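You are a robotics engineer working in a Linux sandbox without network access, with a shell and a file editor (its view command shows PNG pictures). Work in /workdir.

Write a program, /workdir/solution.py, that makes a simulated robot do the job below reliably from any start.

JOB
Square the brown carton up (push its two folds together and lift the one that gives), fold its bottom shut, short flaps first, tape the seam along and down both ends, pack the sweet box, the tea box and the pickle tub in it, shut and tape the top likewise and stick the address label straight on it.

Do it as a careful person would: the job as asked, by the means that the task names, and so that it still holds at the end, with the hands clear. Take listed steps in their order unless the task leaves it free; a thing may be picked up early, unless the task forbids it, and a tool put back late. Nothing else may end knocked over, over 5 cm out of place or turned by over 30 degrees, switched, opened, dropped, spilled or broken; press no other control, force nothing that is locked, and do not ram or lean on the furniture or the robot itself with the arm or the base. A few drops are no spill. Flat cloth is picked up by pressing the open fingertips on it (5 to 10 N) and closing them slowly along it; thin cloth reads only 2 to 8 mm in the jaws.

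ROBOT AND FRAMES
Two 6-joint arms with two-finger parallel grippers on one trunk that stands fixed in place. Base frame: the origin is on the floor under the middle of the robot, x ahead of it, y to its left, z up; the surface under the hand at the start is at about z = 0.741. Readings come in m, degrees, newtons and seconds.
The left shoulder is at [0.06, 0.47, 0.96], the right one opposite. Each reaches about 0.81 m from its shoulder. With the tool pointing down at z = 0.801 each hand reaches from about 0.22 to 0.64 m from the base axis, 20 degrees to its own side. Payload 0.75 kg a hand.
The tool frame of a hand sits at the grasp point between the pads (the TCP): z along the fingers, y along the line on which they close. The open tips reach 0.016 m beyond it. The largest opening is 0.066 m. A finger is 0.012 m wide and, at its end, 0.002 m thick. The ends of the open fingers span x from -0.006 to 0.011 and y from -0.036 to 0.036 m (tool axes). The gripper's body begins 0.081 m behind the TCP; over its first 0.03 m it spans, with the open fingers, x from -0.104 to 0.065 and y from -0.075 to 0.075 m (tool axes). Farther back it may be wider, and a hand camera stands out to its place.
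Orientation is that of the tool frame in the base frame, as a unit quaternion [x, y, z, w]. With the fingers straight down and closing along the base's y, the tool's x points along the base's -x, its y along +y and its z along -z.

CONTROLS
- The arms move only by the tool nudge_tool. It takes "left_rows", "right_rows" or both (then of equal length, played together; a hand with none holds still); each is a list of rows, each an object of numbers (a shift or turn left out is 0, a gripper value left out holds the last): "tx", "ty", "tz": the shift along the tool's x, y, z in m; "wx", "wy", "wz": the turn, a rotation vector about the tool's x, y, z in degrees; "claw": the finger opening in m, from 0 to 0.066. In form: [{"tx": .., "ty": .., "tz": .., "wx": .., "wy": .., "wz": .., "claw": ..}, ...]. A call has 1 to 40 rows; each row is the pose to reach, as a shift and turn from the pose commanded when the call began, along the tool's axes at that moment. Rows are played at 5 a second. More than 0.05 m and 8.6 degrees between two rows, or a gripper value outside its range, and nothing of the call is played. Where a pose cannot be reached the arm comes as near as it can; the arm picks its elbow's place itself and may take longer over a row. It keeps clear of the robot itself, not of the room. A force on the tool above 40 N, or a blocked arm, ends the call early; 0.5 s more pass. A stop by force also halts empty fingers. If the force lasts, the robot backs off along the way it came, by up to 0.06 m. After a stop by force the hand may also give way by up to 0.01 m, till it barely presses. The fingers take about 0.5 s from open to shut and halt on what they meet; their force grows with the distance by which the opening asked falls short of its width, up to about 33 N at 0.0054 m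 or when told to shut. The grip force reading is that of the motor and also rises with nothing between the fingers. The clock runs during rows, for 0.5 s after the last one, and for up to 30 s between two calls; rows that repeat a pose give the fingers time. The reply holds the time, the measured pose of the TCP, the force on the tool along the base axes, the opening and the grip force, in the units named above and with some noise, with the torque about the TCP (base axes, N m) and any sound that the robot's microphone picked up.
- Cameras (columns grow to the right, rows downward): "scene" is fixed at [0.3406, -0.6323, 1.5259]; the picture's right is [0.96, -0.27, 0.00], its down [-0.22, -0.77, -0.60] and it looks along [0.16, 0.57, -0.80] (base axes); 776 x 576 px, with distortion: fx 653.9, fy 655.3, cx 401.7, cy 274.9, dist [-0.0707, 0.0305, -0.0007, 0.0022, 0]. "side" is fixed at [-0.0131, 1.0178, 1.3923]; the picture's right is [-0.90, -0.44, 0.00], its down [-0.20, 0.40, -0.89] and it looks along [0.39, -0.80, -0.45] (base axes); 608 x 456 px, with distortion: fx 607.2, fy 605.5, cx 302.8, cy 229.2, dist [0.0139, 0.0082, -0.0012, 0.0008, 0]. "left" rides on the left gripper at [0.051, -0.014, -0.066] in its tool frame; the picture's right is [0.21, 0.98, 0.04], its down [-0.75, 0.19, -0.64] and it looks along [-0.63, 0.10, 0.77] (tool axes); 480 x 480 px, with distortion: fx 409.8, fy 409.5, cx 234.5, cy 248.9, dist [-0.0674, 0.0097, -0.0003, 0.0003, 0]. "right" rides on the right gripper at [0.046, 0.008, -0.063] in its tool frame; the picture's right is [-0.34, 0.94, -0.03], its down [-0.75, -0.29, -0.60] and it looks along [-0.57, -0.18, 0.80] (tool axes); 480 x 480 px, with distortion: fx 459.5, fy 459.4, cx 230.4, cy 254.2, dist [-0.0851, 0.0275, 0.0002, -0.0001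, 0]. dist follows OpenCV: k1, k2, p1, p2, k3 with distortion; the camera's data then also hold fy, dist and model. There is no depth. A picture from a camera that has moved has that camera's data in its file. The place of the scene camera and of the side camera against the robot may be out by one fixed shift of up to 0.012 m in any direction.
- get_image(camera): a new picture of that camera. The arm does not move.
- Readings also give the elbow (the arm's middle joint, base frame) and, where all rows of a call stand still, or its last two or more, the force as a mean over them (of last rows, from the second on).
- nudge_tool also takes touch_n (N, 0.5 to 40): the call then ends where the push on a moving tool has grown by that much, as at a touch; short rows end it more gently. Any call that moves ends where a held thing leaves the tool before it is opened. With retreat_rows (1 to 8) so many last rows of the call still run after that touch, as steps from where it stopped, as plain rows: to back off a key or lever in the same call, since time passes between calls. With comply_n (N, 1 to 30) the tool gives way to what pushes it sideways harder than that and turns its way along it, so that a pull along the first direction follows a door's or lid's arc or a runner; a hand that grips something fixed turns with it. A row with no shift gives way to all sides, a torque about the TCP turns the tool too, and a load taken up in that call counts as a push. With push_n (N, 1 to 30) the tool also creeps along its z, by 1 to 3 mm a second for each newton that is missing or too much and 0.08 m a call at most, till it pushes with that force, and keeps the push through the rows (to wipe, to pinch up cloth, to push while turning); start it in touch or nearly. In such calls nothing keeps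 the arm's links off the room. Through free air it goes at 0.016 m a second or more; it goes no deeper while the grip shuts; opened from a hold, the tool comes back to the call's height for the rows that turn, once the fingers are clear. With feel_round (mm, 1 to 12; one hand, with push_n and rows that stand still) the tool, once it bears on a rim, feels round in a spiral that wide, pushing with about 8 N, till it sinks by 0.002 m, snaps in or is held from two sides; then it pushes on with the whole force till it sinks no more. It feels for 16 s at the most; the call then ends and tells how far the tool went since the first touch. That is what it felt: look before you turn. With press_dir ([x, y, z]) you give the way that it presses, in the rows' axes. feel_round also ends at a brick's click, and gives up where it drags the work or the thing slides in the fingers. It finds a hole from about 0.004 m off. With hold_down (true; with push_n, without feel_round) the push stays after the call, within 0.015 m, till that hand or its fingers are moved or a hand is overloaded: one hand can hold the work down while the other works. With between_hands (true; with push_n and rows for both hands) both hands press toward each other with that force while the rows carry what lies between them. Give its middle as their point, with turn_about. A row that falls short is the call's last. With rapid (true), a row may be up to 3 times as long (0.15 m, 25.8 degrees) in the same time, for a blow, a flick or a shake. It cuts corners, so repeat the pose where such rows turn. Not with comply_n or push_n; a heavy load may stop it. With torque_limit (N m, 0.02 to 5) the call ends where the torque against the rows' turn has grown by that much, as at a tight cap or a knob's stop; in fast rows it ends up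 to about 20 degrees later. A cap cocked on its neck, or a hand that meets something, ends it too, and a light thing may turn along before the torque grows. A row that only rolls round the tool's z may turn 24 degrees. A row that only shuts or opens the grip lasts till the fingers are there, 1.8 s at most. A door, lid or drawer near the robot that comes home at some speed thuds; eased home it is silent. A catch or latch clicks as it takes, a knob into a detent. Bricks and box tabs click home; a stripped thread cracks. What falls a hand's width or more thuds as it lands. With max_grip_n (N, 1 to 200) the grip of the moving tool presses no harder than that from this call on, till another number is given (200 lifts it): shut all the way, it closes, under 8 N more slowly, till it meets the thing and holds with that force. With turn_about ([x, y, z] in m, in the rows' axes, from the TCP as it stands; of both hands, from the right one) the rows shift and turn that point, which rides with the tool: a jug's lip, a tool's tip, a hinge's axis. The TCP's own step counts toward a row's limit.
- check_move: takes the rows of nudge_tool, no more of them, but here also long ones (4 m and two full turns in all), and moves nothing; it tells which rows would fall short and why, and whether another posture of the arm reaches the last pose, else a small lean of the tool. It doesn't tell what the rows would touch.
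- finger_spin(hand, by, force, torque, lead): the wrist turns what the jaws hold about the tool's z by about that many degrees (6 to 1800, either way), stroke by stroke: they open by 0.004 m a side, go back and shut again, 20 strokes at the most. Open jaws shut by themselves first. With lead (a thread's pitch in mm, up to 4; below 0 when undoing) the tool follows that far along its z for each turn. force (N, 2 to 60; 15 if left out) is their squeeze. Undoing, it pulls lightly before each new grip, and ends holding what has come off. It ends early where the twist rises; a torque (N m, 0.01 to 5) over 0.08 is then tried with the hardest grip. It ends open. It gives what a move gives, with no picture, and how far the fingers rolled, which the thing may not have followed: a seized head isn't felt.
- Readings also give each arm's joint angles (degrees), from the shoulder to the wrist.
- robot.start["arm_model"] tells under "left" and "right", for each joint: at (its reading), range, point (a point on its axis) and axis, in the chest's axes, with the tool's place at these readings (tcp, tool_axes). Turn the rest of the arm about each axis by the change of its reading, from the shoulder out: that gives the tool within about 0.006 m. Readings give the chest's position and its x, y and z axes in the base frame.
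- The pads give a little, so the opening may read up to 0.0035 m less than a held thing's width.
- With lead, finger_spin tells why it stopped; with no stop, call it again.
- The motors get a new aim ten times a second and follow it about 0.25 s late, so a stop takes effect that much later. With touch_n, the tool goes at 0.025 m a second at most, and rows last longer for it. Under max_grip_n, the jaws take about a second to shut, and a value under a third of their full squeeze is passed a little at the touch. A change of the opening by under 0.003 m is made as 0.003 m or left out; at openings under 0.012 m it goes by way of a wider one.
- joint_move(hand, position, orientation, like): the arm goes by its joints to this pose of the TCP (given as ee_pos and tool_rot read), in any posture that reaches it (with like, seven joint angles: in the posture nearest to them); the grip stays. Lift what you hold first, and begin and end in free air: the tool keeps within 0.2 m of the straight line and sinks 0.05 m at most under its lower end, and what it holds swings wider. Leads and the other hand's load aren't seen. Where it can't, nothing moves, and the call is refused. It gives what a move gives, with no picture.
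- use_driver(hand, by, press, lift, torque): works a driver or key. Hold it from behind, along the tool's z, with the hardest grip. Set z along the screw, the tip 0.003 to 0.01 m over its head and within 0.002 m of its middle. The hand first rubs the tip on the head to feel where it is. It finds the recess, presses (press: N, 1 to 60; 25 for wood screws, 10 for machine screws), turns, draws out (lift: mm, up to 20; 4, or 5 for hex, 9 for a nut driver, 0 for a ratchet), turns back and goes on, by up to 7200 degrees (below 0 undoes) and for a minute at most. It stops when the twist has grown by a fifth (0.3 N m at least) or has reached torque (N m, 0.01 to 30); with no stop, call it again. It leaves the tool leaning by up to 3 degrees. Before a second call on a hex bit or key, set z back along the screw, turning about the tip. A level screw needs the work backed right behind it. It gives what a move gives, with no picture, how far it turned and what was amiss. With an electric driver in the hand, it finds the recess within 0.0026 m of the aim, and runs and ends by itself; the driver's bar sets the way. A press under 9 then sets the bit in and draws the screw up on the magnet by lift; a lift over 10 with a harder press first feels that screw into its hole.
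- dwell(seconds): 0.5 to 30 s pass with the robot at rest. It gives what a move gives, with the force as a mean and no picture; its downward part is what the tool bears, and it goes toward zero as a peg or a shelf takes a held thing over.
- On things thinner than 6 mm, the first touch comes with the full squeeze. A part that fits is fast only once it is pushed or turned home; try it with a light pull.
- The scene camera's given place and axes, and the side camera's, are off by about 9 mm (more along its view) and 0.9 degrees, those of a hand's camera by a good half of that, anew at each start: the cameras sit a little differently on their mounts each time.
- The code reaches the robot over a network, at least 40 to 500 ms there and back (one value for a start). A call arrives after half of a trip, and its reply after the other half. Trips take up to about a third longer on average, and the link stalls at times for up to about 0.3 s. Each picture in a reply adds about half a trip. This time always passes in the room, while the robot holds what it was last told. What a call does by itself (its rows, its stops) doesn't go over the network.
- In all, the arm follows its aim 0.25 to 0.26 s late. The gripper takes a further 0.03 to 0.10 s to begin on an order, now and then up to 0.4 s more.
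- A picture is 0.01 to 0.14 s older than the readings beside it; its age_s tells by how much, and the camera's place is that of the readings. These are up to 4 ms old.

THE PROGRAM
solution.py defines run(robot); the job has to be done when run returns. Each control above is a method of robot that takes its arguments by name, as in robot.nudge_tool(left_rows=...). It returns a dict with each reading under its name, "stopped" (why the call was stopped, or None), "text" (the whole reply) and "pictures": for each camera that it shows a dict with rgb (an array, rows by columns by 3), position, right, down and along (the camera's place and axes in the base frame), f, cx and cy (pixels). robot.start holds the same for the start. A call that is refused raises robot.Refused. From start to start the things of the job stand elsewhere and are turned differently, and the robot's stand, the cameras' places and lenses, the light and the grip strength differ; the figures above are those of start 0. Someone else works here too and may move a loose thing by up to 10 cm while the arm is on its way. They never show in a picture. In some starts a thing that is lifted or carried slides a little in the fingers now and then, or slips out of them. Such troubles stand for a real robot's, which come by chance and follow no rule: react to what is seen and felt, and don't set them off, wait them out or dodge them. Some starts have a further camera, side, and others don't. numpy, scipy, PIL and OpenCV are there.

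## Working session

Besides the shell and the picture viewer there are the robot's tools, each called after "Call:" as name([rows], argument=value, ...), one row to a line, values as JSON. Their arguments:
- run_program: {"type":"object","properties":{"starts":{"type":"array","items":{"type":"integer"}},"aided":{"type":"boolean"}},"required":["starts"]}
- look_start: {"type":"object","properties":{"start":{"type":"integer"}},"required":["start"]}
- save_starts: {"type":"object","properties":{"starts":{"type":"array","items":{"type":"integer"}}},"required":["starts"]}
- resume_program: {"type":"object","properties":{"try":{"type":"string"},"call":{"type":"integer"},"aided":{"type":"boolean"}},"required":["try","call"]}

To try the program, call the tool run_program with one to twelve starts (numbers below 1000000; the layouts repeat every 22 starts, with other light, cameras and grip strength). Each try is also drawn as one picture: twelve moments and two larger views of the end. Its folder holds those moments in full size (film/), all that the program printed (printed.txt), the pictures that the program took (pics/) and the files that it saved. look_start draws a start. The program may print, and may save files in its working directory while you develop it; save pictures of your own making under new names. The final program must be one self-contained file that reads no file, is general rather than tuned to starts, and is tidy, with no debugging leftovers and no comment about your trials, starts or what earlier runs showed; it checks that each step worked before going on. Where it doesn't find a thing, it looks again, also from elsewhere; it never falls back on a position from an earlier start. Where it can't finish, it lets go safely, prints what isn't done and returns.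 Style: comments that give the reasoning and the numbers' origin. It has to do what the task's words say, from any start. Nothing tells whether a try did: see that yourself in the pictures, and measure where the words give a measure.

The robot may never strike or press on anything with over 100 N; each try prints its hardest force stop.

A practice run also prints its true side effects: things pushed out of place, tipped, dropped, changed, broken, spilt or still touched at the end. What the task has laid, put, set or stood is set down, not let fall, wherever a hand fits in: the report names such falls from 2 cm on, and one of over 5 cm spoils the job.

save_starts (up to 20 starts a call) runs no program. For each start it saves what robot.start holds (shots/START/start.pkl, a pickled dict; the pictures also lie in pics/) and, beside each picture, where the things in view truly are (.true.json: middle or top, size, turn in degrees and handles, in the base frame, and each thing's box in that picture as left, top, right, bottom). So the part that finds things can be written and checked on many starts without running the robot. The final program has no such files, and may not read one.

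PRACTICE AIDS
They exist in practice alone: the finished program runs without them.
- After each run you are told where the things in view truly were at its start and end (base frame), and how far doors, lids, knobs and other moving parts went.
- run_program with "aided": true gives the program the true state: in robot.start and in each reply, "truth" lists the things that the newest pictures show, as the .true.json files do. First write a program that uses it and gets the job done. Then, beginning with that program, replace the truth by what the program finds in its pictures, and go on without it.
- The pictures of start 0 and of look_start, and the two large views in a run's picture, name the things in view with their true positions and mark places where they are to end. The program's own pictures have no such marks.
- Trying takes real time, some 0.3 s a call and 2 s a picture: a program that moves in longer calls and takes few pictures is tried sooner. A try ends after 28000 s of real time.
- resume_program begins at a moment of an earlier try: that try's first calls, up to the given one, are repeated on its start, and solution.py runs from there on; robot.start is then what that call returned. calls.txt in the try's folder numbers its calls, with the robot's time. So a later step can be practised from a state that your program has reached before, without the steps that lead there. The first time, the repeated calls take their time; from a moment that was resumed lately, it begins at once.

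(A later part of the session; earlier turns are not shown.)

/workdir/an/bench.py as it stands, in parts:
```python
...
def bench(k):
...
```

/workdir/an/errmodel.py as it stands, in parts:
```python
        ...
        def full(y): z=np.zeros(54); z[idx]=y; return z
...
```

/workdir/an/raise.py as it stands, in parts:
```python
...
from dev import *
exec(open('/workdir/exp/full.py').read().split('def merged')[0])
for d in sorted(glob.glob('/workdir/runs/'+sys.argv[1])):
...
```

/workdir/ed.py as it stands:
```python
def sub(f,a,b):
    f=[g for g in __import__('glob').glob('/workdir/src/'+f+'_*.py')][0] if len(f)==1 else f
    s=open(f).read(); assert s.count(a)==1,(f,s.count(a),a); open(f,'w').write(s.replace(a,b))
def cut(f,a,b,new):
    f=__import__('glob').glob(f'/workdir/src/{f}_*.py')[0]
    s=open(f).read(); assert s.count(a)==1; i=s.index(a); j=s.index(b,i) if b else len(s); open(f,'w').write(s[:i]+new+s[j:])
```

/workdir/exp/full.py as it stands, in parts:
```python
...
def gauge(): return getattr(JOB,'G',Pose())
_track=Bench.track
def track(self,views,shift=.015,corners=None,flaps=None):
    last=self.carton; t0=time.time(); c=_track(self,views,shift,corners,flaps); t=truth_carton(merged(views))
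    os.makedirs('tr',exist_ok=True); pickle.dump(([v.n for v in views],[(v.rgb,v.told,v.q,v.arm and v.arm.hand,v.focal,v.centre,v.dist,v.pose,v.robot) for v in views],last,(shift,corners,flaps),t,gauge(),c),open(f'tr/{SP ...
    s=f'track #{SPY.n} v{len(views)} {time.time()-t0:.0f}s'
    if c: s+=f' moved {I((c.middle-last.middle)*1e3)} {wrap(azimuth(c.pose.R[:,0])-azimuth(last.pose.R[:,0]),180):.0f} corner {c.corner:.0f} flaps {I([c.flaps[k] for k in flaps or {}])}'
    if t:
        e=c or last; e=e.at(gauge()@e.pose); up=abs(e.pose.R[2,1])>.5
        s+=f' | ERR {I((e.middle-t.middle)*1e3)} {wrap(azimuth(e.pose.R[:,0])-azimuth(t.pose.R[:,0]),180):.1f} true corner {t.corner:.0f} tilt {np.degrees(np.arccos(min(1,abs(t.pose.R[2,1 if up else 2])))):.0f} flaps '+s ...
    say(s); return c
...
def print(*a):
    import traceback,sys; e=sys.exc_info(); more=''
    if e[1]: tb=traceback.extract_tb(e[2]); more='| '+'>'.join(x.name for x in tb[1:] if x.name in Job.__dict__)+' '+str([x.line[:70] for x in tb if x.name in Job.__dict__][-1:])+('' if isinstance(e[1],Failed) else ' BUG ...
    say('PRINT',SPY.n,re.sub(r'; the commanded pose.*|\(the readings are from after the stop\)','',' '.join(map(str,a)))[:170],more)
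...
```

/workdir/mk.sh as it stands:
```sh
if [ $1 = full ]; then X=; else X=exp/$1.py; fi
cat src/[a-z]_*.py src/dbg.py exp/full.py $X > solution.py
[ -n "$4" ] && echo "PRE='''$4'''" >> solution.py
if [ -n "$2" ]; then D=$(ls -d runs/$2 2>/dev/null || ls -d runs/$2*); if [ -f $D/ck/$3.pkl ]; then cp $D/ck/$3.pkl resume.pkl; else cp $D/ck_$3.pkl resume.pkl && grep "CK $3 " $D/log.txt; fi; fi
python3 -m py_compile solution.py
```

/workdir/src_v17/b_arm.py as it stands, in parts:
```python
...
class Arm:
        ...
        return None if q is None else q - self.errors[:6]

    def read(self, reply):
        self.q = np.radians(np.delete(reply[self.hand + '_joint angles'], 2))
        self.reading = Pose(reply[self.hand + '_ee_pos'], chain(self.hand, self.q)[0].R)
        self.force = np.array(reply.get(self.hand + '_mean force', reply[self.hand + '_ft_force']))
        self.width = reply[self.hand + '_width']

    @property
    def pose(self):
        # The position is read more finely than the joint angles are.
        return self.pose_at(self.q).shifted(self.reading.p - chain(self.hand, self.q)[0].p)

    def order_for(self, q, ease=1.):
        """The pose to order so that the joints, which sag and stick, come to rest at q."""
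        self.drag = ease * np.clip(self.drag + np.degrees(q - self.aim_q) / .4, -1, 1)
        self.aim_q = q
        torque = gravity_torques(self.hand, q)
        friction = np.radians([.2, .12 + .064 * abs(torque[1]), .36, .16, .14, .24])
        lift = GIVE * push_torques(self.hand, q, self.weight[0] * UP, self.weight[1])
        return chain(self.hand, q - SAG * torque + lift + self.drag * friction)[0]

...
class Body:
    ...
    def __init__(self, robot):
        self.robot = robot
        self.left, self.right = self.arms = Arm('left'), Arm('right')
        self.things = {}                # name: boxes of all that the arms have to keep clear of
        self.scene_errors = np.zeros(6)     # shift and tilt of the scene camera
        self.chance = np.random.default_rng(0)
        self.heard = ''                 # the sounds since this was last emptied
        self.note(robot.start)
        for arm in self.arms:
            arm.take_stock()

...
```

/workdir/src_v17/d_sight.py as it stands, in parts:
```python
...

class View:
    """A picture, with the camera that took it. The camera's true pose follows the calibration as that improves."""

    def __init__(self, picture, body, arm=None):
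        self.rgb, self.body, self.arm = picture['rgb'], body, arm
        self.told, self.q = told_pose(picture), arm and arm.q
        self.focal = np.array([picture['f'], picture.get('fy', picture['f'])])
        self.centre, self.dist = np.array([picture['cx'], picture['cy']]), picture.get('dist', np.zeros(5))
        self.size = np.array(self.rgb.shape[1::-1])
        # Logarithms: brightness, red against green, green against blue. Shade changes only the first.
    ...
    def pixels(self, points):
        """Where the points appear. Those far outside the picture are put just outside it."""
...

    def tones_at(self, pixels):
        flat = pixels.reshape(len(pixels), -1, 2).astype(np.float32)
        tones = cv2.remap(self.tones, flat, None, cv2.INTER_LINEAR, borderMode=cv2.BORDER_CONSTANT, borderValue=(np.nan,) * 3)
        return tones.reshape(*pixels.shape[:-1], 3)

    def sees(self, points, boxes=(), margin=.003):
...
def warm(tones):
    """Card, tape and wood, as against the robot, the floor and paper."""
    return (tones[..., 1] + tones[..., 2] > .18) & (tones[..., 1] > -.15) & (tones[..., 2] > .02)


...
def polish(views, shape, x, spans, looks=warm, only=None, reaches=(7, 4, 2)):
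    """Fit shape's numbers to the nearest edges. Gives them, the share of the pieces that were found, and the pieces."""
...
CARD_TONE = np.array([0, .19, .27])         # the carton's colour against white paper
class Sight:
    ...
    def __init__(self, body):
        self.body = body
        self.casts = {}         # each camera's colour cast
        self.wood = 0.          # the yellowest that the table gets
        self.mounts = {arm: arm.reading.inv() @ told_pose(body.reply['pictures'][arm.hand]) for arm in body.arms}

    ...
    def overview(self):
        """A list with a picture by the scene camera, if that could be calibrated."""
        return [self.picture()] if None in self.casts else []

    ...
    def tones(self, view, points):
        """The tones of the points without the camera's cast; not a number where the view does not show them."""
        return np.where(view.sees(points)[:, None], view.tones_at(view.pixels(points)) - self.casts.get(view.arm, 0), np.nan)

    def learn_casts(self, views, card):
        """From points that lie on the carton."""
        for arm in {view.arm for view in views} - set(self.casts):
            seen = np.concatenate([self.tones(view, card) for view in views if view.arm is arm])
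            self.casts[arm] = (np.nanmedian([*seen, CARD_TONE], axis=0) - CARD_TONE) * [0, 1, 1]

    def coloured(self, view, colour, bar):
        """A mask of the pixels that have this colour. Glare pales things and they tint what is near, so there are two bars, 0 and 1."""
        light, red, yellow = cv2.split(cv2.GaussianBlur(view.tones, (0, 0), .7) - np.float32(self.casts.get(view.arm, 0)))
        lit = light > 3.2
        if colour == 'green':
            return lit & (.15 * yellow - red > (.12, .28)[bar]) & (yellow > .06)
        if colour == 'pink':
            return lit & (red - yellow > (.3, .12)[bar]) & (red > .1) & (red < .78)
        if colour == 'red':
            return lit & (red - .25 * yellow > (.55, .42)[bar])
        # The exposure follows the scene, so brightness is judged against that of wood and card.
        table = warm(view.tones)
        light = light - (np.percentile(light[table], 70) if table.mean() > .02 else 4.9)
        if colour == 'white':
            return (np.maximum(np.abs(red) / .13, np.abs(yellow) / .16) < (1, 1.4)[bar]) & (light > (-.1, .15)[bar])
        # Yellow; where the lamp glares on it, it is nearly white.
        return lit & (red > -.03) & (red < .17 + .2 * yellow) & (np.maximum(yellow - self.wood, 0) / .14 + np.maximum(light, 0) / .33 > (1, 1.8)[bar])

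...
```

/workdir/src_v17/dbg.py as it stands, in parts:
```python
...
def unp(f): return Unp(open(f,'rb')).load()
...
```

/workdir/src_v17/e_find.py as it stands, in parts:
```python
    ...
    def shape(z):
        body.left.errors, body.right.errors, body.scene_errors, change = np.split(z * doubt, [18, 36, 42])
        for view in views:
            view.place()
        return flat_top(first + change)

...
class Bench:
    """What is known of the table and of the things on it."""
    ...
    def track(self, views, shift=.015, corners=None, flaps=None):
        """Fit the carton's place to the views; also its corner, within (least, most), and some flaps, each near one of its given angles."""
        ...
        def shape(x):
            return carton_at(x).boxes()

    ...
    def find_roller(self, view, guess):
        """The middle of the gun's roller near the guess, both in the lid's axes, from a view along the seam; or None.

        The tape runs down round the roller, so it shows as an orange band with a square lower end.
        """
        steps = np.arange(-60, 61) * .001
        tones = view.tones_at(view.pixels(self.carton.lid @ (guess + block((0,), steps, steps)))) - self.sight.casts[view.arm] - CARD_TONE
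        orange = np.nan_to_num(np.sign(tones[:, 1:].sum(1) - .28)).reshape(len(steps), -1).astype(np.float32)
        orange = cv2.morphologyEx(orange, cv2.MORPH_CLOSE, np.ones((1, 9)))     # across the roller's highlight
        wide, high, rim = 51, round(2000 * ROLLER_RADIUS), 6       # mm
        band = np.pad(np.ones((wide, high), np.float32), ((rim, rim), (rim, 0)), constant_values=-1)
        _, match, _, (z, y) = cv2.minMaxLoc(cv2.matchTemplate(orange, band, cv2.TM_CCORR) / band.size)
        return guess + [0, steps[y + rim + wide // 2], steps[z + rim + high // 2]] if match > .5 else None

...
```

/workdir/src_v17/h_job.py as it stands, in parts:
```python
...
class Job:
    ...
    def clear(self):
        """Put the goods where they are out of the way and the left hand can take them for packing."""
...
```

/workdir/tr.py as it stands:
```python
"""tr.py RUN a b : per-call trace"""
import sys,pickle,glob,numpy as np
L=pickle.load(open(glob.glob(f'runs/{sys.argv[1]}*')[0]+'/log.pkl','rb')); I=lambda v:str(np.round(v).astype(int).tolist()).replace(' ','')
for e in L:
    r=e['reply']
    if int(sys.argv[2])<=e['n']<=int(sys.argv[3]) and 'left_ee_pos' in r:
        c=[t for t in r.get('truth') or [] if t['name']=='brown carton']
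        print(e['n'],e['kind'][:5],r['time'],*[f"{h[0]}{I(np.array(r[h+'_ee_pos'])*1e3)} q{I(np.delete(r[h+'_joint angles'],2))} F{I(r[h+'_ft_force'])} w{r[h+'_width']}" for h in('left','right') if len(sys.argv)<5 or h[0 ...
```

View /workdir/v/a.png

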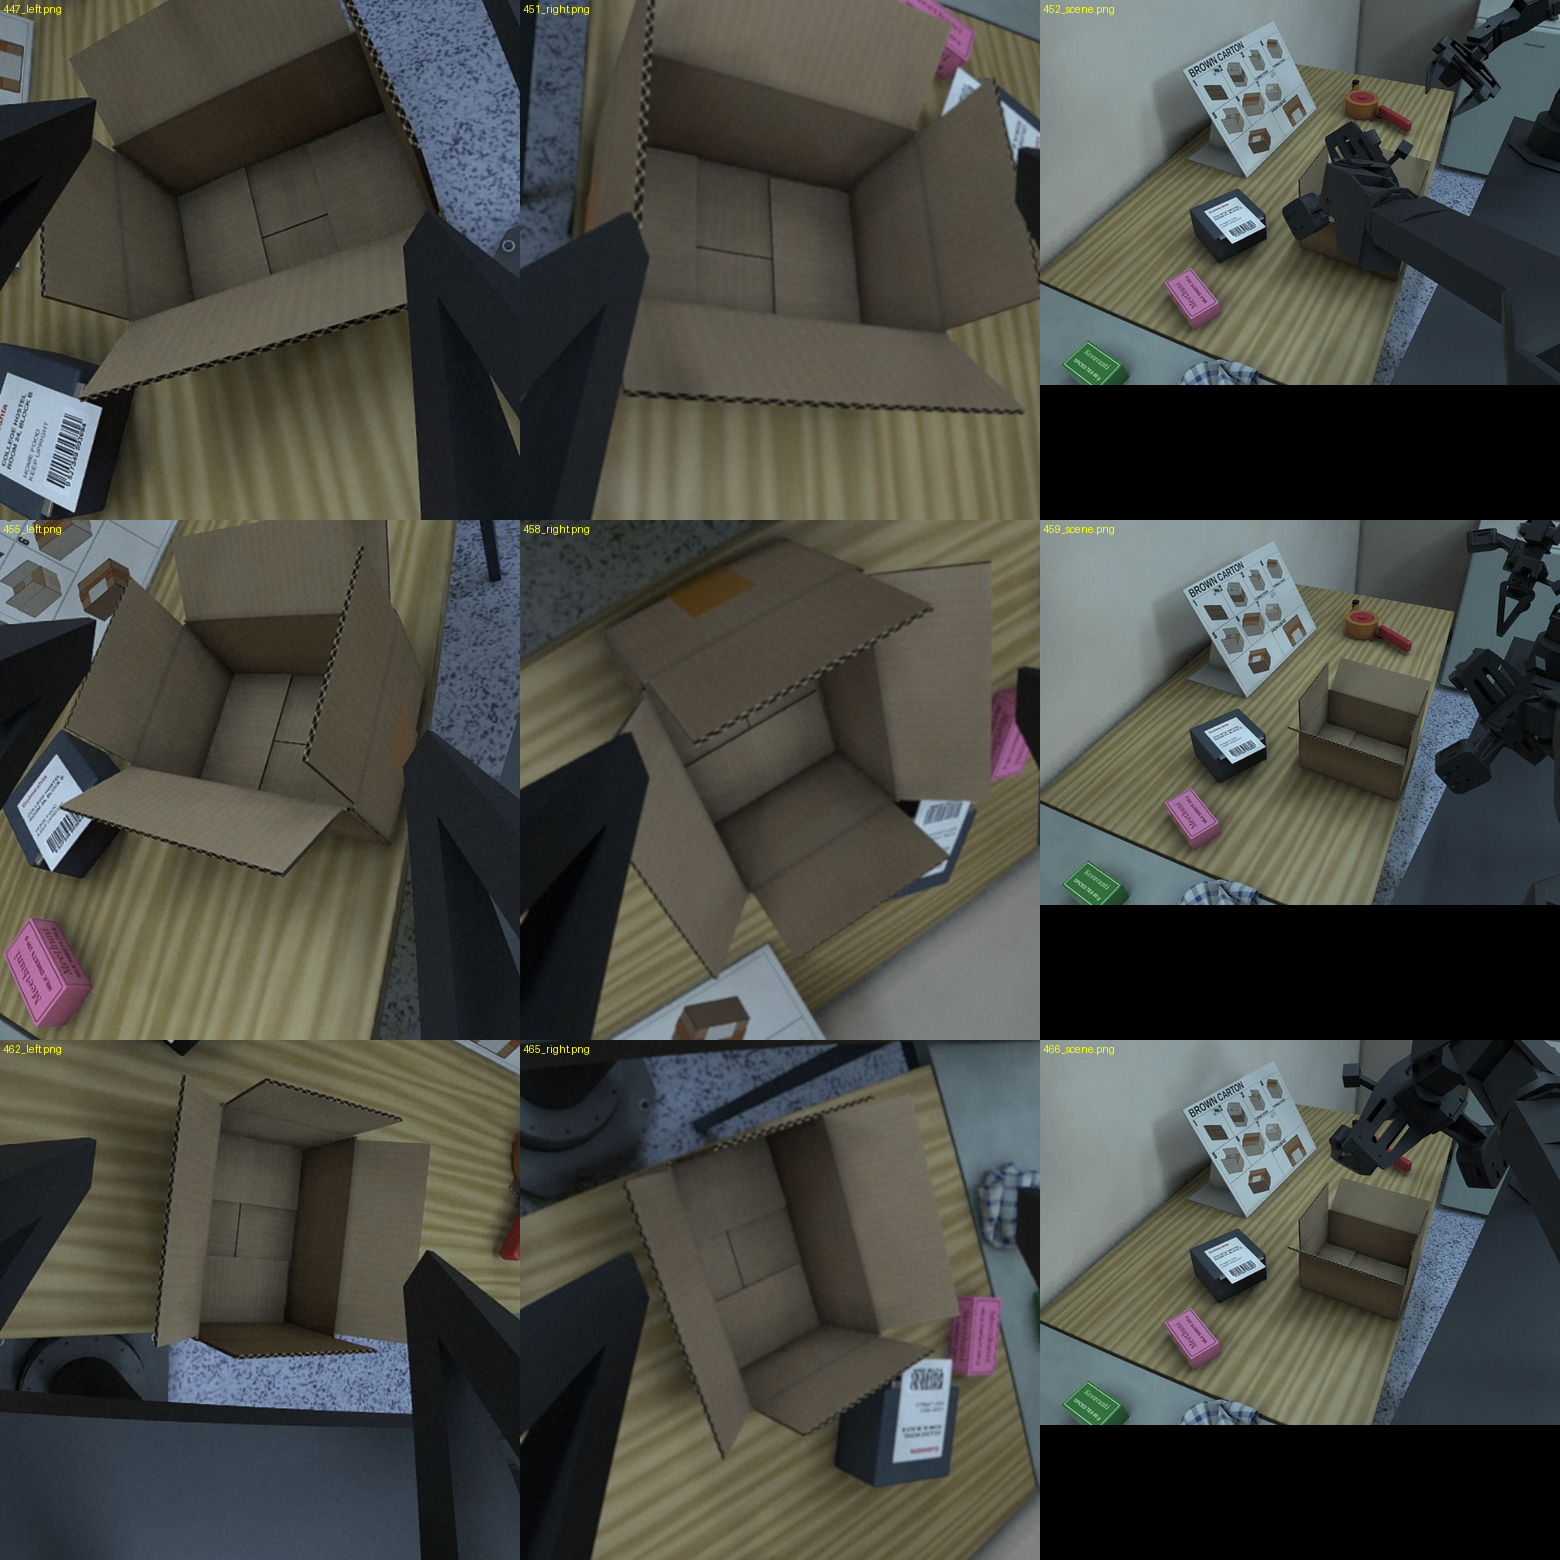

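```bash
cd /workdir && cat > /tmp/w.py <<'EOF'
import cv2,numpy as np,sys
P='runs/085_start204/pics/'
out=[]
for n in ['447_left','451_right','459_scene']:
    rgb=cv2.imread(P+n+'.png')[:,:,::-1]
    r,g,b=cv2.split(np.log(cv2.GaussianBlur(rgb.astype(np.float32),(0,0),.6)+6))
    t=np.dstack([(r+g+b)/3,r-g,g-b])
    w=(t[...,1]+t[...,2]>.18)&(t[...,1]>-.15)&(t[...,2]>.02)
    print(n,w.mean(),[t[y-5:y+5,x-5:x+5].mean((0,1)).round(2) for x,y in ({'447_left':[(200,40),(250,290),(220,220)],'451_right':[(250,40),(250,330),(260,230)],'459_scene':[(500,230),(460,350)]}[n])])
EOF
python3 /tmp/w.py; sed -i "s/s=f'track #{SPY.n} v{len(views)} {time.time()-t0:.0f}s'/s=f'track #{SPY.n} v{len(views)} {time.time()-t0:.0f}s share {max(SHARES+[0]):.2f}'/" exp/full.py; python3 - <<'EOF'
s=open('/workdir/exp/full.py').read()
s=s.replace("_track=Bench.track\n","SHARES=[]\n_polish=polish\ndef polish(*a,**k):\n    r=_polish(*a,**k); SHARES.append(r[1]); return r\n_track=Bench.track\n").replace("    last=self.carton; t0=time.time(); c=_track","    SHARES.clear(); last=self.carton; t0=time.time(); c=_track")
open('/workdir/exp/full.py','w').write(s)
EOF
rm -f resume.pkl; sh mk.sh full; cat sm.sh; ls an
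```

```text
447_left 0.5321614583333333 [array([4.36, 0.05, 0.16], dtype=float32), array([4.63, 0.03, 0.14], dtype=float32), array([4.4 , 0.04, 0.15], dtype=float32)]
451_right 0.5186371527777778 [array([4.67, 0.04, 0.12], dtype=float32), array([4.56, 0.05, 0.14], dtype=float32), array([4.46, 0.05, 0.12], dtype=float32)]
459_scene 0.2784758018327606 [array([4.64, 0.01, 0.13], dtype=float32), array([3.84, 0.14, 0.3 ], dtype=float32)]
# sh sm.sh RUN [n]: summary: notable lines + last n lines of failed starts
for d in $(ls -d runs/$1* | sort -V); do echo "# $d $(grep '^--' $d/log.txt | tail -1)"; grep "^PRINT\|^WHY\|^EXC\|snap, \|stopped\|thud\|crack\|False" $d/log.txt | sed 's/; the commanded pose.*//; s/(the readings are from after the stop)//' | grep -v "^spot #\|^confirm #" | cut -c1-${2:-230}; done
003_start0_cams.pkl
003_start5_cams.pkl
again.py
bench.py
bend.py
cal_10.pkl
cal_13.pkl
cal_16.pkl
cal_2.pkl
cal_23.pkl
cal_3.pkl
cal_7.pkl
cal_8.pkl
calls.py
col.py
conf.py
design.py
dry.py
dry_stubs.py
errmodel.py
fill2.py
fill8.py
fing.py
flatfit.py
furn.pkl
gap.py
gq.py
gs.py
gunlay.py
gunpic.py
hover.py
ingun.py
lab.py
lay.pkl
layouts.py
lg.py
lib.py
mask.py
mkbench.py
mklay.py
near.py
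nl.py
nl2.py
ortho.py
p1.py
p2.py
p3.py
p4.py
pk.py
planwhy.py
raise.py
resurvey.py
rg.py
rg2.py
roller.py
roof.py
scene_err.pkl
shotcam.py
slide.py
slides.py
sq.py
st2.py
stations.py
steep.py
stiff.py
stray.py
swing.py
t1.py
t2.py
t3.py
t4.py
t5.py
t6.py
t7.py
t8.py
t9.py
tab.py
tab2.py
tables.pkl
tape.py
taped2.py
tilt.py
tones.py
top.py
top2.py
tr.py
truecam.py
truegun.py
wring.py
```

Call:
run_program(starts=[204,207], aided=true)

```text
start 204: the program ran to its end; ended at 1684 s after 940 calls; force stops 0; side effects: none; picture: runs/086_start204/film.png
truly, at the start (base frame, m): brown carton middle [0.528, -0.147, 0.746], turned -73.0 degrees; sweet box middle [0.396, 0.002, 0.763], turned 3.0 degrees; brown carton inside top [0.485, -0.16, 0.823], turned -73.0 degrees; tea box middle [0.412, 0.262, 0.765], turned -173.0 degrees; pickle tub middle [0.303, 0.136, 0.767], turned -161.0 degrees; address label middle [0.582, 0.144, 0.82], turned -110.0 degrees; brown carton left bottom flap middle [0.438, -0.143, 0.753], turned to 0.0 degrees (shut 90.0, open 0.0); brown carton front bottom flap middle [0.443, -0.173, 0.746], turned to 0.0 degrees (shut 90.0, open 0.0); brown carton left wall middle [0.519, -0.118, 0.753], turned to 2.0 degrees (shut 90.0, open 0.0); brown carton back bottom flap middle [0.486, -0.316, 0.755], turned to 0.0 degrees (shut 90.0, open 0.0); brown carton right bottom flap middle [0.499, -0.344, 0.749], turned to -0.0 degrees (shut 90.0, open 0.0); brown carton left top flap middle [0.6, -0.093, 0.753], turned to 0.0 degrees (shut 90.0, open 0.0); brown carton back wall middle [0.571, -0.29, 0.755], turned to 178.0 degrees (shut 90.0, open 0.0); brown carton front top flap middle [0.613, -0.121, 0.746],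 turned to 0.0 degrees (shut 90.0, open 0.0); brown carton right wall middle [0.58, -0.319, 0.749], turned to 2.0 degrees (shut 90.0, open 0.0); brown carton back top flap middle [0.656, -0.264, 0.755], turned to 0.0 degrees (shut 90.0, open 0.0)
truly, at the end (base frame, m): sweet box middle [0.457, -0.081, 0.77], turned -108.0 degrees; brown carton inside top [0.397, -0.035, 0.752], turned 158.0 degrees; tea box middle [0.322, -0.037, 0.772], turned 71.0 degrees; pickle tub middle [0.386, -0.071, 0.77], turned -107.0 degrees; address label middle [0.414, -0.005, 0.85], turned -111.0 degrees; roti cloth middle [0.409, 0.44, 0.763], its own corners [[0.406, 0.484, 0.745], [0.443, 0.425, 0.745], [0.359, 0.362, 0.747], [0.361, 0.479, 0.775]], 17% lying open
truly, parts that move: brown carton left bottom flap turns from 90 (shut) to 0 (open) degrees: 0 at the start, -0.2 to 116.5 on the way, 89.7 at the end; brown carton front bottom flap turns from 90 (shut) to 0 (open) degrees: 0 at the start, -1.2 to 90.4 on the way, 90 at the end; brown carton left wall turns from 90 (shut) to 0 (open) degrees: 2 at the start, 2 to 135 on the way, 88.4 at the end; brown carton back bottom flap turns from 90 (shut) to 0 (open) degrees: 0 at the start, -22.6 to 90.9 on the way, 90 at the end; brown carton right bottom flap turns from 90 (shut) to 0 (open) degrees: -0 at the start, -0 to 103 on the way, 89.7 at the end; brown carton left top flap turns from 90 (shut) to 0 (open) degrees: 0 at the start, -1.5 to 107.7 on the way, 90 at the end; brown carton back wall turns from 90 (shut) to 0 (open) degrees: 178 at the start, 45 to 178 on the way, 91.6 at the end; brown carton front top flap turns from 90 (shut) to 0 (open) degrees: 0 at the start, -87.2 to 90.4 on the way, 90.2 at the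 end

start 207: the program ran to its end; ended at 1175 s after 612 calls; force stops 0; side effects: none; picture: runs/086_start207/film.png
truly, at the start (base frame, m): brown carton middle [0.508, -0.109, 0.735], turned -87.0 degrees; sweet box middle [0.395, 0.14, 0.751], turned 94.0 degrees; brown carton inside top [0.464, -0.112, 0.811], turned -87.0 degrees; tea box middle [0.48, 0.126, 0.753], turned 64.0 degrees; pickle tub middle [0.46, 0.28, 0.755], turned -17.0 degrees; address label middle [0.644, 0.198, 0.808], turned -82.0 degrees; brown carton left bottom flap middle [0.422, -0.084, 0.741], turned to 0.0 degrees (shut 90.0, open 0.0); brown carton front bottom flap middle [0.42, -0.114, 0.735], turned to 0.0 degrees (shut 90.0, open 0.0); brown carton left wall middle [0.507, -0.079, 0.741], turned to 2.0 degrees (shut 90.0, open 0.0); brown carton back bottom flap middle [0.428, -0.264, 0.744], turned to 0.0 degrees (shut 90.0, open 0.0); label feeder middle [0.669, 0.202, 0.77], turned -82.0 degrees; brown carton right bottom flap middle [0.433, -0.293, 0.737], turned to -0.0 degrees (shut 90.0, open 0.0); brown carton back wall middle [0.517, -0.259, 0.744], turned to 178.0 degrees (shut 90.0, open 0.0); roti cloth middle [0.527, 0.499, 0.752], its own corners [[0.53, 0.542, 0.734], [0.559, 0.48, 0.734], [0.469, 0.426, 0.736], [0.484, 0.542, 0.764]], 17% lying open; brown carton left top flap middle [0.592, -0.074, 0.741], turned to 0.0 degrees (shut 90.0, open 0.0); brown carton right wall middle [0.518, -0.289, 0.737], turned to 2.0 degrees (shut 90.0, open 0.0)
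truly, at the end (base frame, m): brown carton middle [0.406, -0.117, 0.785], turned 147.0 degrees; sweet box middle [0.497, -0.104, 0.758], turned 58.0 degrees; brown carton inside top [0.447, -0.053, 0.741], turned 147.0 degrees; tea box middle [0.374, -0.039, 0.76], turned 59.0 degrees; pickle tub middle [0.435, -0.074, 0.758], turned 26.0 degrees; address label middle [0.467, -0.024, 0.838], turned -122.0 degrees
truly, parts that move: brown carton left bottom flap turns from 90 (shut) to 0 (open) degrees: 0 at the start, -0.7 to 117 on the way, 89.7 at the end; brown carton front bottom flap turns from 90 (shut) to 0 (open) degrees: 0 at the start, -1.7 to 90.4 on the way, 90 at the end; brown carton left wall turns from 90 (shut) to 0 (open) degrees: 2 at the start, 2 to 135 on the way, 87.9 at the end; brown carton back bottom flap turns from 90 (shut) to 0 (open) degrees: 0 at the start, -21.6 to 90.4 on the way, 90 at the end; brown carton right bottom flap turns from 90 (shut) to 0 (open) degrees: -0 at the start, -0 to 106.8 on the way, 89.7 at the end; brown carton back wall turns from 90 (shut) to 0 (open) degrees: 178 at the start, 45 to 178 on the way, 92.1 at the end; brown carton left top flap turns from 90 (shut) to 0 (open) degrees: 0 at the start, -1.5 to 105 on the way, 90 at the end; brown carton right wall turns from 90 (shut) to 0 (open) degrees: 2 at the start, 2 to 135 on the way, 87.9 at the end
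```

```bash
cd /workdir; sh sm.sh 086 200 | grep -v "snap, rip\|^share"; grep "^track" runs/086_start204/log.txt | cut -c1-110; cat an/tr.py | head -50; grep -n "warm\b\|warm(" src/[a-z]_*.py | cut -c1-170
```

```text
# runs/086_start204 -- tidying up
TEXT 86 ['stopped in row 6 (left hand): the held thing left the tool
PRINT 86 the sweet box slipped out of the hand; trying again | take ['body.move(arm, [over, above])']
PRINT 450 Trouble with spreading its top flaps: the carton is not to be seen as it should be | splay>watch_flaps ['carton = self.bench.watch(arms, corners=(80, 96) if unsure and self.be']
PRINT 601 Trouble with shutting the top: the carton is not to be seen as it should be | shut>watch_flaps ['carton = self.bench.watch(arms, corners=(80, 96) if unsure and self.be']
PRINT 661 Trouble with shutting the top: the carton is not to be seen as it should be | shut>watch_flaps ['carton = self.bench.watch(arms, corners=(80, 96) if unsure and self.be']
PRINT 721 Trouble with shutting the top: the carton is not to be seen as it should be | shut>watch_flaps ['carton = self.bench.watch(arms, corners=(80, 96) if unsure and self.be']
# runs/086_start207 -- tidying up
track #196 v2 0s share 0.64 moved [6,0,0] -1 corner 2 flaps [] | ERR [1,1,0] 0.1 true corner 2 tilt 0 flaps []
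track #217 v3 1s share 0.72 moved [-2,8,19] -0 corner 17 flaps [] | ERR [0,0,-1] -0.0 true corner 17 tilt 0 fl
track #238 v2 1s share 0.67 moved [1,-9,-1] 0 corner 82 flaps [] | ERR [1,0,-3] 0.2 true corner 83 tilt 0 flap
track #250 v2 0s share 0.69 moved [-1,0,1] 1 corner 88 flaps [57] | ERR [1,0,-2] 0.2 true corner 89 tilt 0 fla
track #261 v3 0s share 0.55 moved [0,0,0] -0 corner 88 flaps [53] | ERR [1,0,-2] 0.1 true corner 89 tilt 0 fla
track #278 v3 1s share 0.55 moved [-2,-2,2] -0 corner 87 flaps [56,-1,-2,1] | ERR [0,1,1] -0.3 true corner 86 
track #296 v2 0s share 0.46 moved [-4,-7,-2] -2 corner 91 flaps [-3,-10] | ERR [0,1,-1] -0.7 true corner 89 ti
track #316 v2 0s share 0.65 moved [-1,-2,1] -0 corner 89 flaps [4] | ERR [0,0,-1] -0.5 true corner 89 tilt 0 f
track #327 v2 0s share 0.57 moved [0,1,1] -0 corner 90 flaps [] | ERR [0,1,0] -0.5 true corner 88 tilt 0 flaps
track #382 v2 0s share 0.39 moved [1,1,1] 0 corner 90 flaps [] | ERR [0,3,1] -0.2 true corner 88 tilt 0 flaps 
track #419 v3 0s share 0.40 moved [-3,-1,2] 0 corner 90 flaps [] | ERR [-1,1,1] 0.0 true corner 88 tilt 0 flap
track #436 v3 0s share 0.26 | ERR [1,1,1] 0.1 true corner 88 tilt 0 flaps [-45,-44]
track #443 v3 3s share 0.31 | ERR [1,1,1] 0.1 true corner 88 tilt 0 flaps [-45,-44]
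track #450 v3 7s share 0.28 | ERR [1,1,1] 0.1 true corner 88 tilt 0 flaps [-45,-44]
track #459 v3 2s share 0.31 | ERR [1,1,1] 0.1 true corner 88 tilt 0 flaps [-44,-45,-1,1]
track #466 v3 8s share 0.36 moved [-1,1,0] 0 corner 90 flaps [-45,-49,-1,1] | ERR [0,1,1] 0.4 true corner 88 t
track #482 v3 0s share 0.25 | ERR [2,1,1] 0.3 true corner 88 tilt 0 flaps [-48,-47]
track #489 v3 3s share 0.33 moved [0,0,-1] 0 corner 90 flaps [-48,-48] | ERR [2,1,0] 0.6 true corner 88 tilt 0
track #574 v3 1s share 0.36 moved [1,1,0] 1 corner 90 flaps [0,-1,-47,-49] | ERR [1,0,0] 0.5 true corner 88 ti
track #593 v2 0s share 0.23 | ERR [6,4,0] 0.4 true corner 88 tilt 0 flaps [nan,-47]
track #597 v2 2s share 0.28 | ERR [6,4,0] 0.4 true corner 88 tilt 0 flaps [nan,-47]
track #601 v2 4s share 0.33 | ERR [6,4,0] 0.4 true corner 88 tilt 0 flaps [nan,-47]
track #614 v3 3s share 0.33 moved [-6,-3,1] 1 corner 90 flaps [-47,-46,62,66] | ERR [1,1,0] 1.3 true corner 88
track #621 v3 1s share 0.30 | ERR [1,1,0] 1.3 true corner 88 tilt 0 flaps [64,60,-48,-47]
track #628 v3 4s share 0.32 | ERR [1,1,0] 1.3 true corner 88 tilt 0 flaps [64,60,-48,-47]
track #635 v3 6s share 0.42 moved [-2,-1,-3] -1 corner 90 flaps [68,61,-48,-46] | ERR [-1,0,-3] 0.8 true corne
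track #653 v2 0s share 0.24 | ERR [0,0,-3] 0.4 true corner 88 tilt 0 flaps [nan,-47]
track #657 v2 2s share 0.26 | ERR [-1,0,-3] 0.6 true corner 88 tilt 0 flaps [nan,-47]
track #661 v2 4s share 0.32 | ERR [-1,0,-3] 0.6 true corner 88 tilt 0 flaps [nan,-47]
track #674 v3 3s share 0.32 | ERR [-1,0,-3] 0.6 true corner 88 tilt 0 flaps [-47,-48,62,69]
track #681 v3 9s share 0.33 | ERR [-1,0,-3] 0.6 true corner 88 tilt 0 flaps [-47,-48,62,69]
track #688 v3 7s share 0.44 moved [0,0,0] 0 corner 90 flaps [-46,-48,64,72] | ERR [-1,0,-2] 0.9 true corner 88
track #695 v3 1s share 0.38 moved [2,0,1] -0 corner 90 flaps [72,63,-41,-46] | ERR [1,0,-1] 0.5 true corner 88
track #713 v2 0s share 0.22 | ERR [1,0,-1] 0.5 true corner 88 tilt 0 flaps [nan,-47]
track #717 v2 2s share 0.30 | ERR [1,0,-1] 0.5 true corner 88 tilt 0 flaps [nan,-47]
track #721 v2 4s share 0.32 | ERR [1,0,-1] 0.5 true corner 88 tilt 0 flaps [nan,-47]
track #734 v3 3s share 0.28 | ERR [1,0,-1] 0.5 true corner 88 tilt 0 flaps [-47,-48,62,69]
track #741 v3 10s share 0.34 moved [2,3,-1] 1 corner 90 flaps [-50,-41,63,65] | ERR [2,3,-3] 1.8 true corner 8
track #748 v3 1s share 0.29 | ERR [2,3,-3] 1.8 true corner 88 tilt 0 flaps [69,62,-48,-47]
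track #755 v3 4s share 0.32 | ERR [2,3,-3] 1.8 true corner 88 tilt 0 flaps [69,62,-48,-47]
track #762 v3 5s share 0.41 moved [-3,-3,0] -1 corner 90 flaps [72,64,-48,-46] | ERR [0,0,-3] 0.9 true corner 
track #780 v2 0s share 0.26 | ERR [0,0,-3] 0.9 true corner 88 tilt 0 flaps [nan,-47]
track #784 v2 2s share 0.29 | ERR [0,0,-3] 0.9 true corner 88 tilt 0 flaps [nan,-47]
track #788 v2 3s share 0.33 moved [0,6,1] 2 corner 90 flaps [-40,-46] | ERR [0,6,-1] 2.7 true corner 88 tilt 0
track #809 v2 0s share 0.43 moved [-1,-8,1] -2 corner 90 flaps [-45] | ERR [0,0,0] 0.0 true corner 88 tilt 0 f
track #821 v2 0s share 0.47 moved [0,0,0] -0 corner 90 flaps [] | ERR [0,0,0] 0.0 true corner 88 tilt 0 flaps 
track #882 v2 0s share 0.31 | ERR [-1,1,0] -0.2 true corner 88 tilt 0 flaps []
track #886 v2 1s share 0.35 moved [4,1,-2] -0 corner 90 flaps [] | ERR [3,2,-2] -0.2 true corner 88 tilt 0 fla
"""./py an/tr.py RUN N.. : tracker calls, fitted (red) and true (green)"""
from dev import *
def load(run,n):
    ns,V,last,args,t,G,c=unp(glob.glob(f'/workdir/runs/{run}/tr/{n}.pkl')[0]); views=[]
    for rgb,told,q,hand,focal,centre,dist,pose,robot in V:
        v=View.__new__(View); v.rgb,v.told,v.q,v.focal,v.centre,v.dist,v.pose,v.robot=rgb,told,q,focal,centre,dist,pose,robot; v.arm=hand; v.size=np.array(rgb.shape[1::-1])
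        r,g,b=cv2.split(np.log(cv2.GaussianBlur(rgb.astype(np.float32),(0,0),.6)+6)); v.tones=np.dstack([(r+g+b)/3,r-g,g-b]); views.append(v)
    if t: t=t.at(G.inv()@t.pose); t.flaps={k:0 if np.isnan(a) else a for k,a in t.flaps.items()}
    return views,last,args,t,c
def draw(v,cs,crop=True):
    im=cv2.resize(v.rgb,None,fx=2,fy=2); P=[]
    for c,col in cs:
        if c is None: continue
        B=c.boxes()
        for b in B:
            pts=np.concatenate([b.pose@(np.linspace(p,q,25)*b.half) for p,q in(((-1,-1,-1),(1,-1,-1)),((1,-1,-1),(1,1,-1)),((1,1,-1),(-1,1,-1)),((-1,1,-1),(-1,-1,-1)))]); P.append(v.pixels(pts)*2)
            if col:
                for x,y in v.pixels(pts[v.sees(pts,B)])*2+.5: cv2.circle(im,(int(x),int(y)),1,col,-1)
    P=np.concatenate(P); lo=np.maximum(P.min(0)-40,0).astype(int); hi=(P.max(0)+40).astype(int)
    return im[lo[1]:hi[1],lo[0]:hi[0]] if crop else im
if __name__=='__main__':
    ims=[]
    for n in sys.argv[2:]:
        views,last,args,t,c=load(sys.argv[1],n); ims+=[draw(v,[(t,(0,255,0)),(c or last,(255,0,0))]) for v in views]
    mont(ims,min(len(ims),4) if len(ims)!=6 else 3,420)
src/d_sight.py:58:def warm(tones):
src/d_sight.py:83:    def __init__(self, view, plates, reach, looks=warm, only=None):
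src/d_sight.py:140:def search(views, shape, x, spans, count, looks=warm, only=None):
src/d_sight.py:158:def scan(views, shape, seeds, spans, looks=warm):
src/d_sight.py:171:def polish(views, shape, x, spans, looks=warm, only=None, reaches=(7, 4, 2)):
src/d_sight.py:281:        table = warm(view.tones)
src/e_find.py:355:        # Most of what lies round the carton is wood. The floor and the counter are less than half as warm as that.
```

```bash
cd /workdir && cat dev.py | head -40; cat > an/casts.py <<'EOF'
import glob,re,sys
from dev import *
rows=[]
for d in sorted(glob.glob('runs/07[5-9]*')+glob.glob('runs/08[0-6]*')):
    try: J=unp(d+'/ck_s2.pkl')[2]
    except Exception as e: continue
    c={(k.hand if k else 'scene'):v for k,v in J.bench.sight.casts.items()}
    sh=[float(m) for m in re.findall(r'^track.* share ([\d.]+)',open(d+'/log.txt').read(),re.M)]
    if len(sh)<10: continue
    rows.append((np.mean([v[1]+v[2] for v in c.values()]),d,[ (round(float(c[k][1]),2),round(float(c[k][2]),2)) if k in c else None for k in ('left','right','scene')],min(sh),np.median(sh)))
rows.sort()
print(len(rows))
for r in rows[:12]+rows[-6:]: print('%.2f'%r[0],*r[1:])
EOF
./py an/casts.py 2>&1 | tail -30
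```

```text
"""from dev import * : loads the sources into this namespace (offline analysis)"""
import sys,glob,os
_src=''.join(open(f).read() for f in sorted(glob.glob('/workdir/src/[a-z]_*.py'))+['/workdir/src/dbg.py'])
_cwd=os.getcwd(); os.makedirs('/tmp/mock',exist_ok=True); os.chdir('/tmp/mock'); exec(compile(_src,'src','exec')); os.chdir(_cwd)
def ck(run,n):
    g=glob.glob(f'/workdir/runs/{run}'+('' if run[-1]=='/' else '*')+f'/ck/{n}.pkl'); assert n>0
    return unp(g[0]) if g else ck(run,n-1)
def runlog(run): return pickle.load(open(glob.glob(f'/workdir/runs/{run}'+('' if run[-1]=='/' else '*')+'/log.pkl')[0],'rb'))
say=print
import json
def truth(n):
    T={}
    for f in glob.glob(f'/workdir/shots/{n}/pics/*.true.json'):
        for t in json.load(open(f))['things']: T[t['name']]=t
    return T
def shot(n): return pickle.load(open(f'/workdir/shots/{n}/start.pkl','rb'))
LAY=pickle.load(open('/workdir/an/lay.pkl','rb'))
class Rb:
    def __init__(s,start): s.start=start
def views_of(run,upto=10**9):
    """body and the Views of a run"""
    L=runlog(run); b=Body(Rb(L[0]['reply'])); V=[]
    for e in L[1:upto]:
        if e['kind']=='get_image':
            (c,p),=e['reply']['pictures'].items(); v=View(p,b,getattr(b,c,None)); v.n=e['n']; v.truth={t['name']:t for t in e['reply'].get('truth') or []}; V.append(v)
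        else: b.note(e['reply'])
    return b,V
def shot_view(n):
    s=shot(n); b=Body(Rb(s)); return b,View(s['pictures']['scene'],b)
def mont(ims,cols,w,name='/workdir/v/a.png'):
    ims=[cv2.resize(i,(w,int(w*i.shape[0]/i.shape[1])),interpolation=cv2.INTER_AREA) for i in ims]; h=max(i.shape[0] for i in ims)
    ims=[np.pad(i,((0,h-i.shape[0]),(0,0),(0,0))) for i in ims]; ims+=[ims[0]*0]*(-len(ims)%cols)
    cv2.imwrite(name,np.vstack([np.hstack(ims[i:i+cols]) for i in range(0,len(ims),cols)])[...,::-1])
np.set_printoptions(precision=2,suppress=True,linewidth=200)
def job_view(run,n,L=None):
    """the Job as it was before picture n, and that picture's View"""
    L=L or {e['n']:e for e in runlog(run)}; m=n
    while not glob.glob(f'/workdir/runs/{run}'+('' if run[-1]=='/' else '*')+f'/ck/{m}.pkl'):
        m-=1; assert m>0
    job=ck(run,m)[2]; (c,p),=L[n]['reply']['pictures'].items(); v=View(p,job.body,getattr(job.body,c,None)); v.truth={t['name']:t for t in L[n]['reply'].get('truth') or []}
52
-0.23 runs/086_start204 [(-0.12, -0.08), (-0.11, -0.1), (-0.16, -0.11)] 0.22 0.33
-0.15 runs/080_start55 [(-0.1, -0.02), (-0.1, -0.1), (-0.11, -0.03)] 0.34 0.56
-0.15 runs/081_start76 [(-0.08, -0.08), (-0.06, -0.05), (-0.08, -0.08)] 0.45 0.5549999999999999
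-0.15 runs/077_start76 [(-0.08, -0.08), (-0.06, -0.05), (-0.08, -0.08)] 0.39 0.545
-0.14 runs/081_start64 [(-0.07, -0.05), (-0.06, -0.03), (-0.12, -0.07)] 0.46 0.56
-0.14 runs/080_start64 [(-0.07, -0.05), (-0.06, -0.03), (-0.12, -0.07)] 0.43 0.53
-0.14 runs/084_start102 [(-0.09, -0.07), (-0.03, -0.09), (-0.06, -0.07)] 0.41 0.57
-0.12 runs/084_start116 [(-0.04, -0.07), (-0.04, -0.1), None] 0.45 0.6
-0.12 runs/081_start74 [(-0.06, -0.09), (0.06, -0.13), (-0.06, -0.09)] 0.46 0.63
-0.12 runs/080_start74 [(-0.06, -0.09), (0.06, -0.13), (-0.06, -0.09)] 0.1 0.43
-0.12 runs/077_start74 [(-0.06, -0.09), (0.06, -0.13), (-0.06, -0.09)] 0.13 0.17
-0.12 runs/084_start110 [(-0.03, -0.1), (-0.07, -0.0), (-0.1, -0.04)] 0.44 0.6
0.03 runs/076_start51 [(0.02, -0.01), (0.01, -0.02), (-0.05, 0.14)] 0.5 0.63
0.04 runs/081_start90 [(-0.03, 0.09), (0.01, 0.04), (-0.07, 0.07)] 0.33 0.505
0.04 runs/081_start52 [(0.07, -0.07), (-0.02, 0.07), (-0.02, 0.08)] 0.41 0.52
0.04 runs/080_start52 [(0.07, -0.07), (-0.02, 0.07), (-0.02, 0.08)] 0.2 0.56
0.04 runs/080_start48 [(0.02, 0.06), (-0.04, -0.03), (-0.05, 0.15)] 0.51 0.58
0.08 runs/084_start101 [(0.03, -0.02), (0.09, -0.01), (0.06, 0.07)] 0.5 0.63
```

```bash
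cd /workdir && cat > /tmp/e2.py <<'EOF'
from ed import sub
sub('b',"""        self.scene_errors = np.zeros(6)     # shift and tilt of the scene camera
""","""        self.scene_errors = np.zeros(6)     # shift and tilt of the scene camera
        self.casts = {}                 # each camera's colour cast, by its arm; the scene camera has none
""")
sub('d',"""class View:
""","""# Assumed until a camera's cast is known. It errs toward blue, since under too yellow a guess card would not count as card.
FIRST_CAST = np.array([0, -.04, -.04])


class View:
""")
sub('d',"""    def tones_at(self, pixels):
        flat""","""    @property
    def cast(self):
        return np.float32(self.body.casts.get(self.arm, FIRST_CAST))

    def tones_at(self, pixels):
        flat""")
sub('d',"return tones.reshape(*pixels.shape[:-1], 3)\n","return tones.reshape(*pixels.shape[:-1], 3) - self.cast\n")
sub('d',"        self.casts = {}         # each camera's colour cast\n","")
sub('d',"if None in self.casts else","if None in self.body.casts else")
sub('d',"view.tones_at(view.pixels(points)) - self.casts.get(view.arm, 0), np.nan)","view.tones_at(view.pixels(points)), np.nan)")
sub('d',"- set(self.casts):","- set(self.body.casts):")
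sub('d',"self.casts[arm] = (np.nanmedian","self.body.casts[arm] = FIRST_CAST + (np.nanmedian")
sub('d',"- np.float32(self.casts.get(view.arm, 0)))","- view.cast)")
sub('d',"table = warm(view.tones)","table = warm(view.tones - view.cast)")
sub('e'," - self.sight.casts[view.arm] - CARD_TONE"," - CARD_TONE")
sub('b',"each camera's colour cast, by its arm; the scene camera has none","each camera's colour cast, under its arm (None for the scene camera)")
EOF
./py /tmp/e2.py; grep -n "casts" src/*.py exp/full.py | cut -c1-150; cat an/resurvey.py | head -40; cat py
```

```text
src/b_arm.py:113:        self.casts = {}                 # each camera's colour cast, under its arm (None for the scene camera)
src/d_sight.py:52:        return np.float32(self.body.casts.get(self.arm, FIRST_CAST))
src/d_sight.py:248:        return [self.picture()] if None in self.body.casts else []
src/d_sight.py:271:    def learn_casts(self, views, card):
src/d_sight.py:273:        for arm in {view.arm for view in views} - set(self.body.casts):
src/d_sight.py:275:            self.body.casts[arm] = FIRST_CAST + (np.nanmedian([*seen, CARD_TONE], axis=0) - CARD_TONE) * [0, 1, 1]
src/e_find.py:324:        sight.learn_casts(views, np.concatenate([b.pose @ (block((-.6, 0, .6), (-.6, 0, .6), (1,)) * b.half) for b in flat_top(x)]))
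"""offline: redo the survey's analysis on a run's pictures"""
import dev
from dev import *
src=open('exp/full.py').read(); exec(src[src.index('def truth_carton'):src.index('def merged')])
for run in sys.argv[1:]:
    body,V=views_of(run); V=V[:[k for k,v in enumerate(V) if not v.arm][2]+1]; b=Bench.__new__(Bench); body.reply=body.robot.start; b.__init__(body); T={}
    for v in V: T.update(v.truth)
    t=truth_carton(T); t0=time.time(); r=calibrate(body,V,[*t.pose.p[:2]+.02,azimuth(t.pose.R[:,0])])
    s=f'{run} {time.time()-t0:.0f}s good {[sum(v.arm is a for v in r[1]) for a in (None,*body.arms)]} scene {I(body.scene_errors[:3]*1e3)} {np.degrees(body.scene_errors[3:]).round(1)}'
    b.seek=lambda thing,arm,views:b.spot(thing,views); b.find_things(*r,[v for v in V if v.n in(1,3,5,6,V[-1].n,V[-2].n)]); G=t.pose@b.carton.pose.inv()
    for t in (b.gun,b.label,*b.goods):
        u=T.get({'tape gun':'red tape gun'}.get(t.name,t.name))
        if t.pose and u: p=G@t.pose; s+=f' {t.name[:3]} {I((p.p-u["centre"])[:2]*1e3)} {wrap(azimuth(p.R[:,0])-u["yaw"]-90*(t is b.label),t.period)*(t.period>90):.0f}'
        else: s+=f' {t.name[:3]} {bool(t.pose)}'
    print(s,flush=True)
#!/bin/sh
PYTHONPATH=/workdir:$PYTHONPATH exec python3 "$@"
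```

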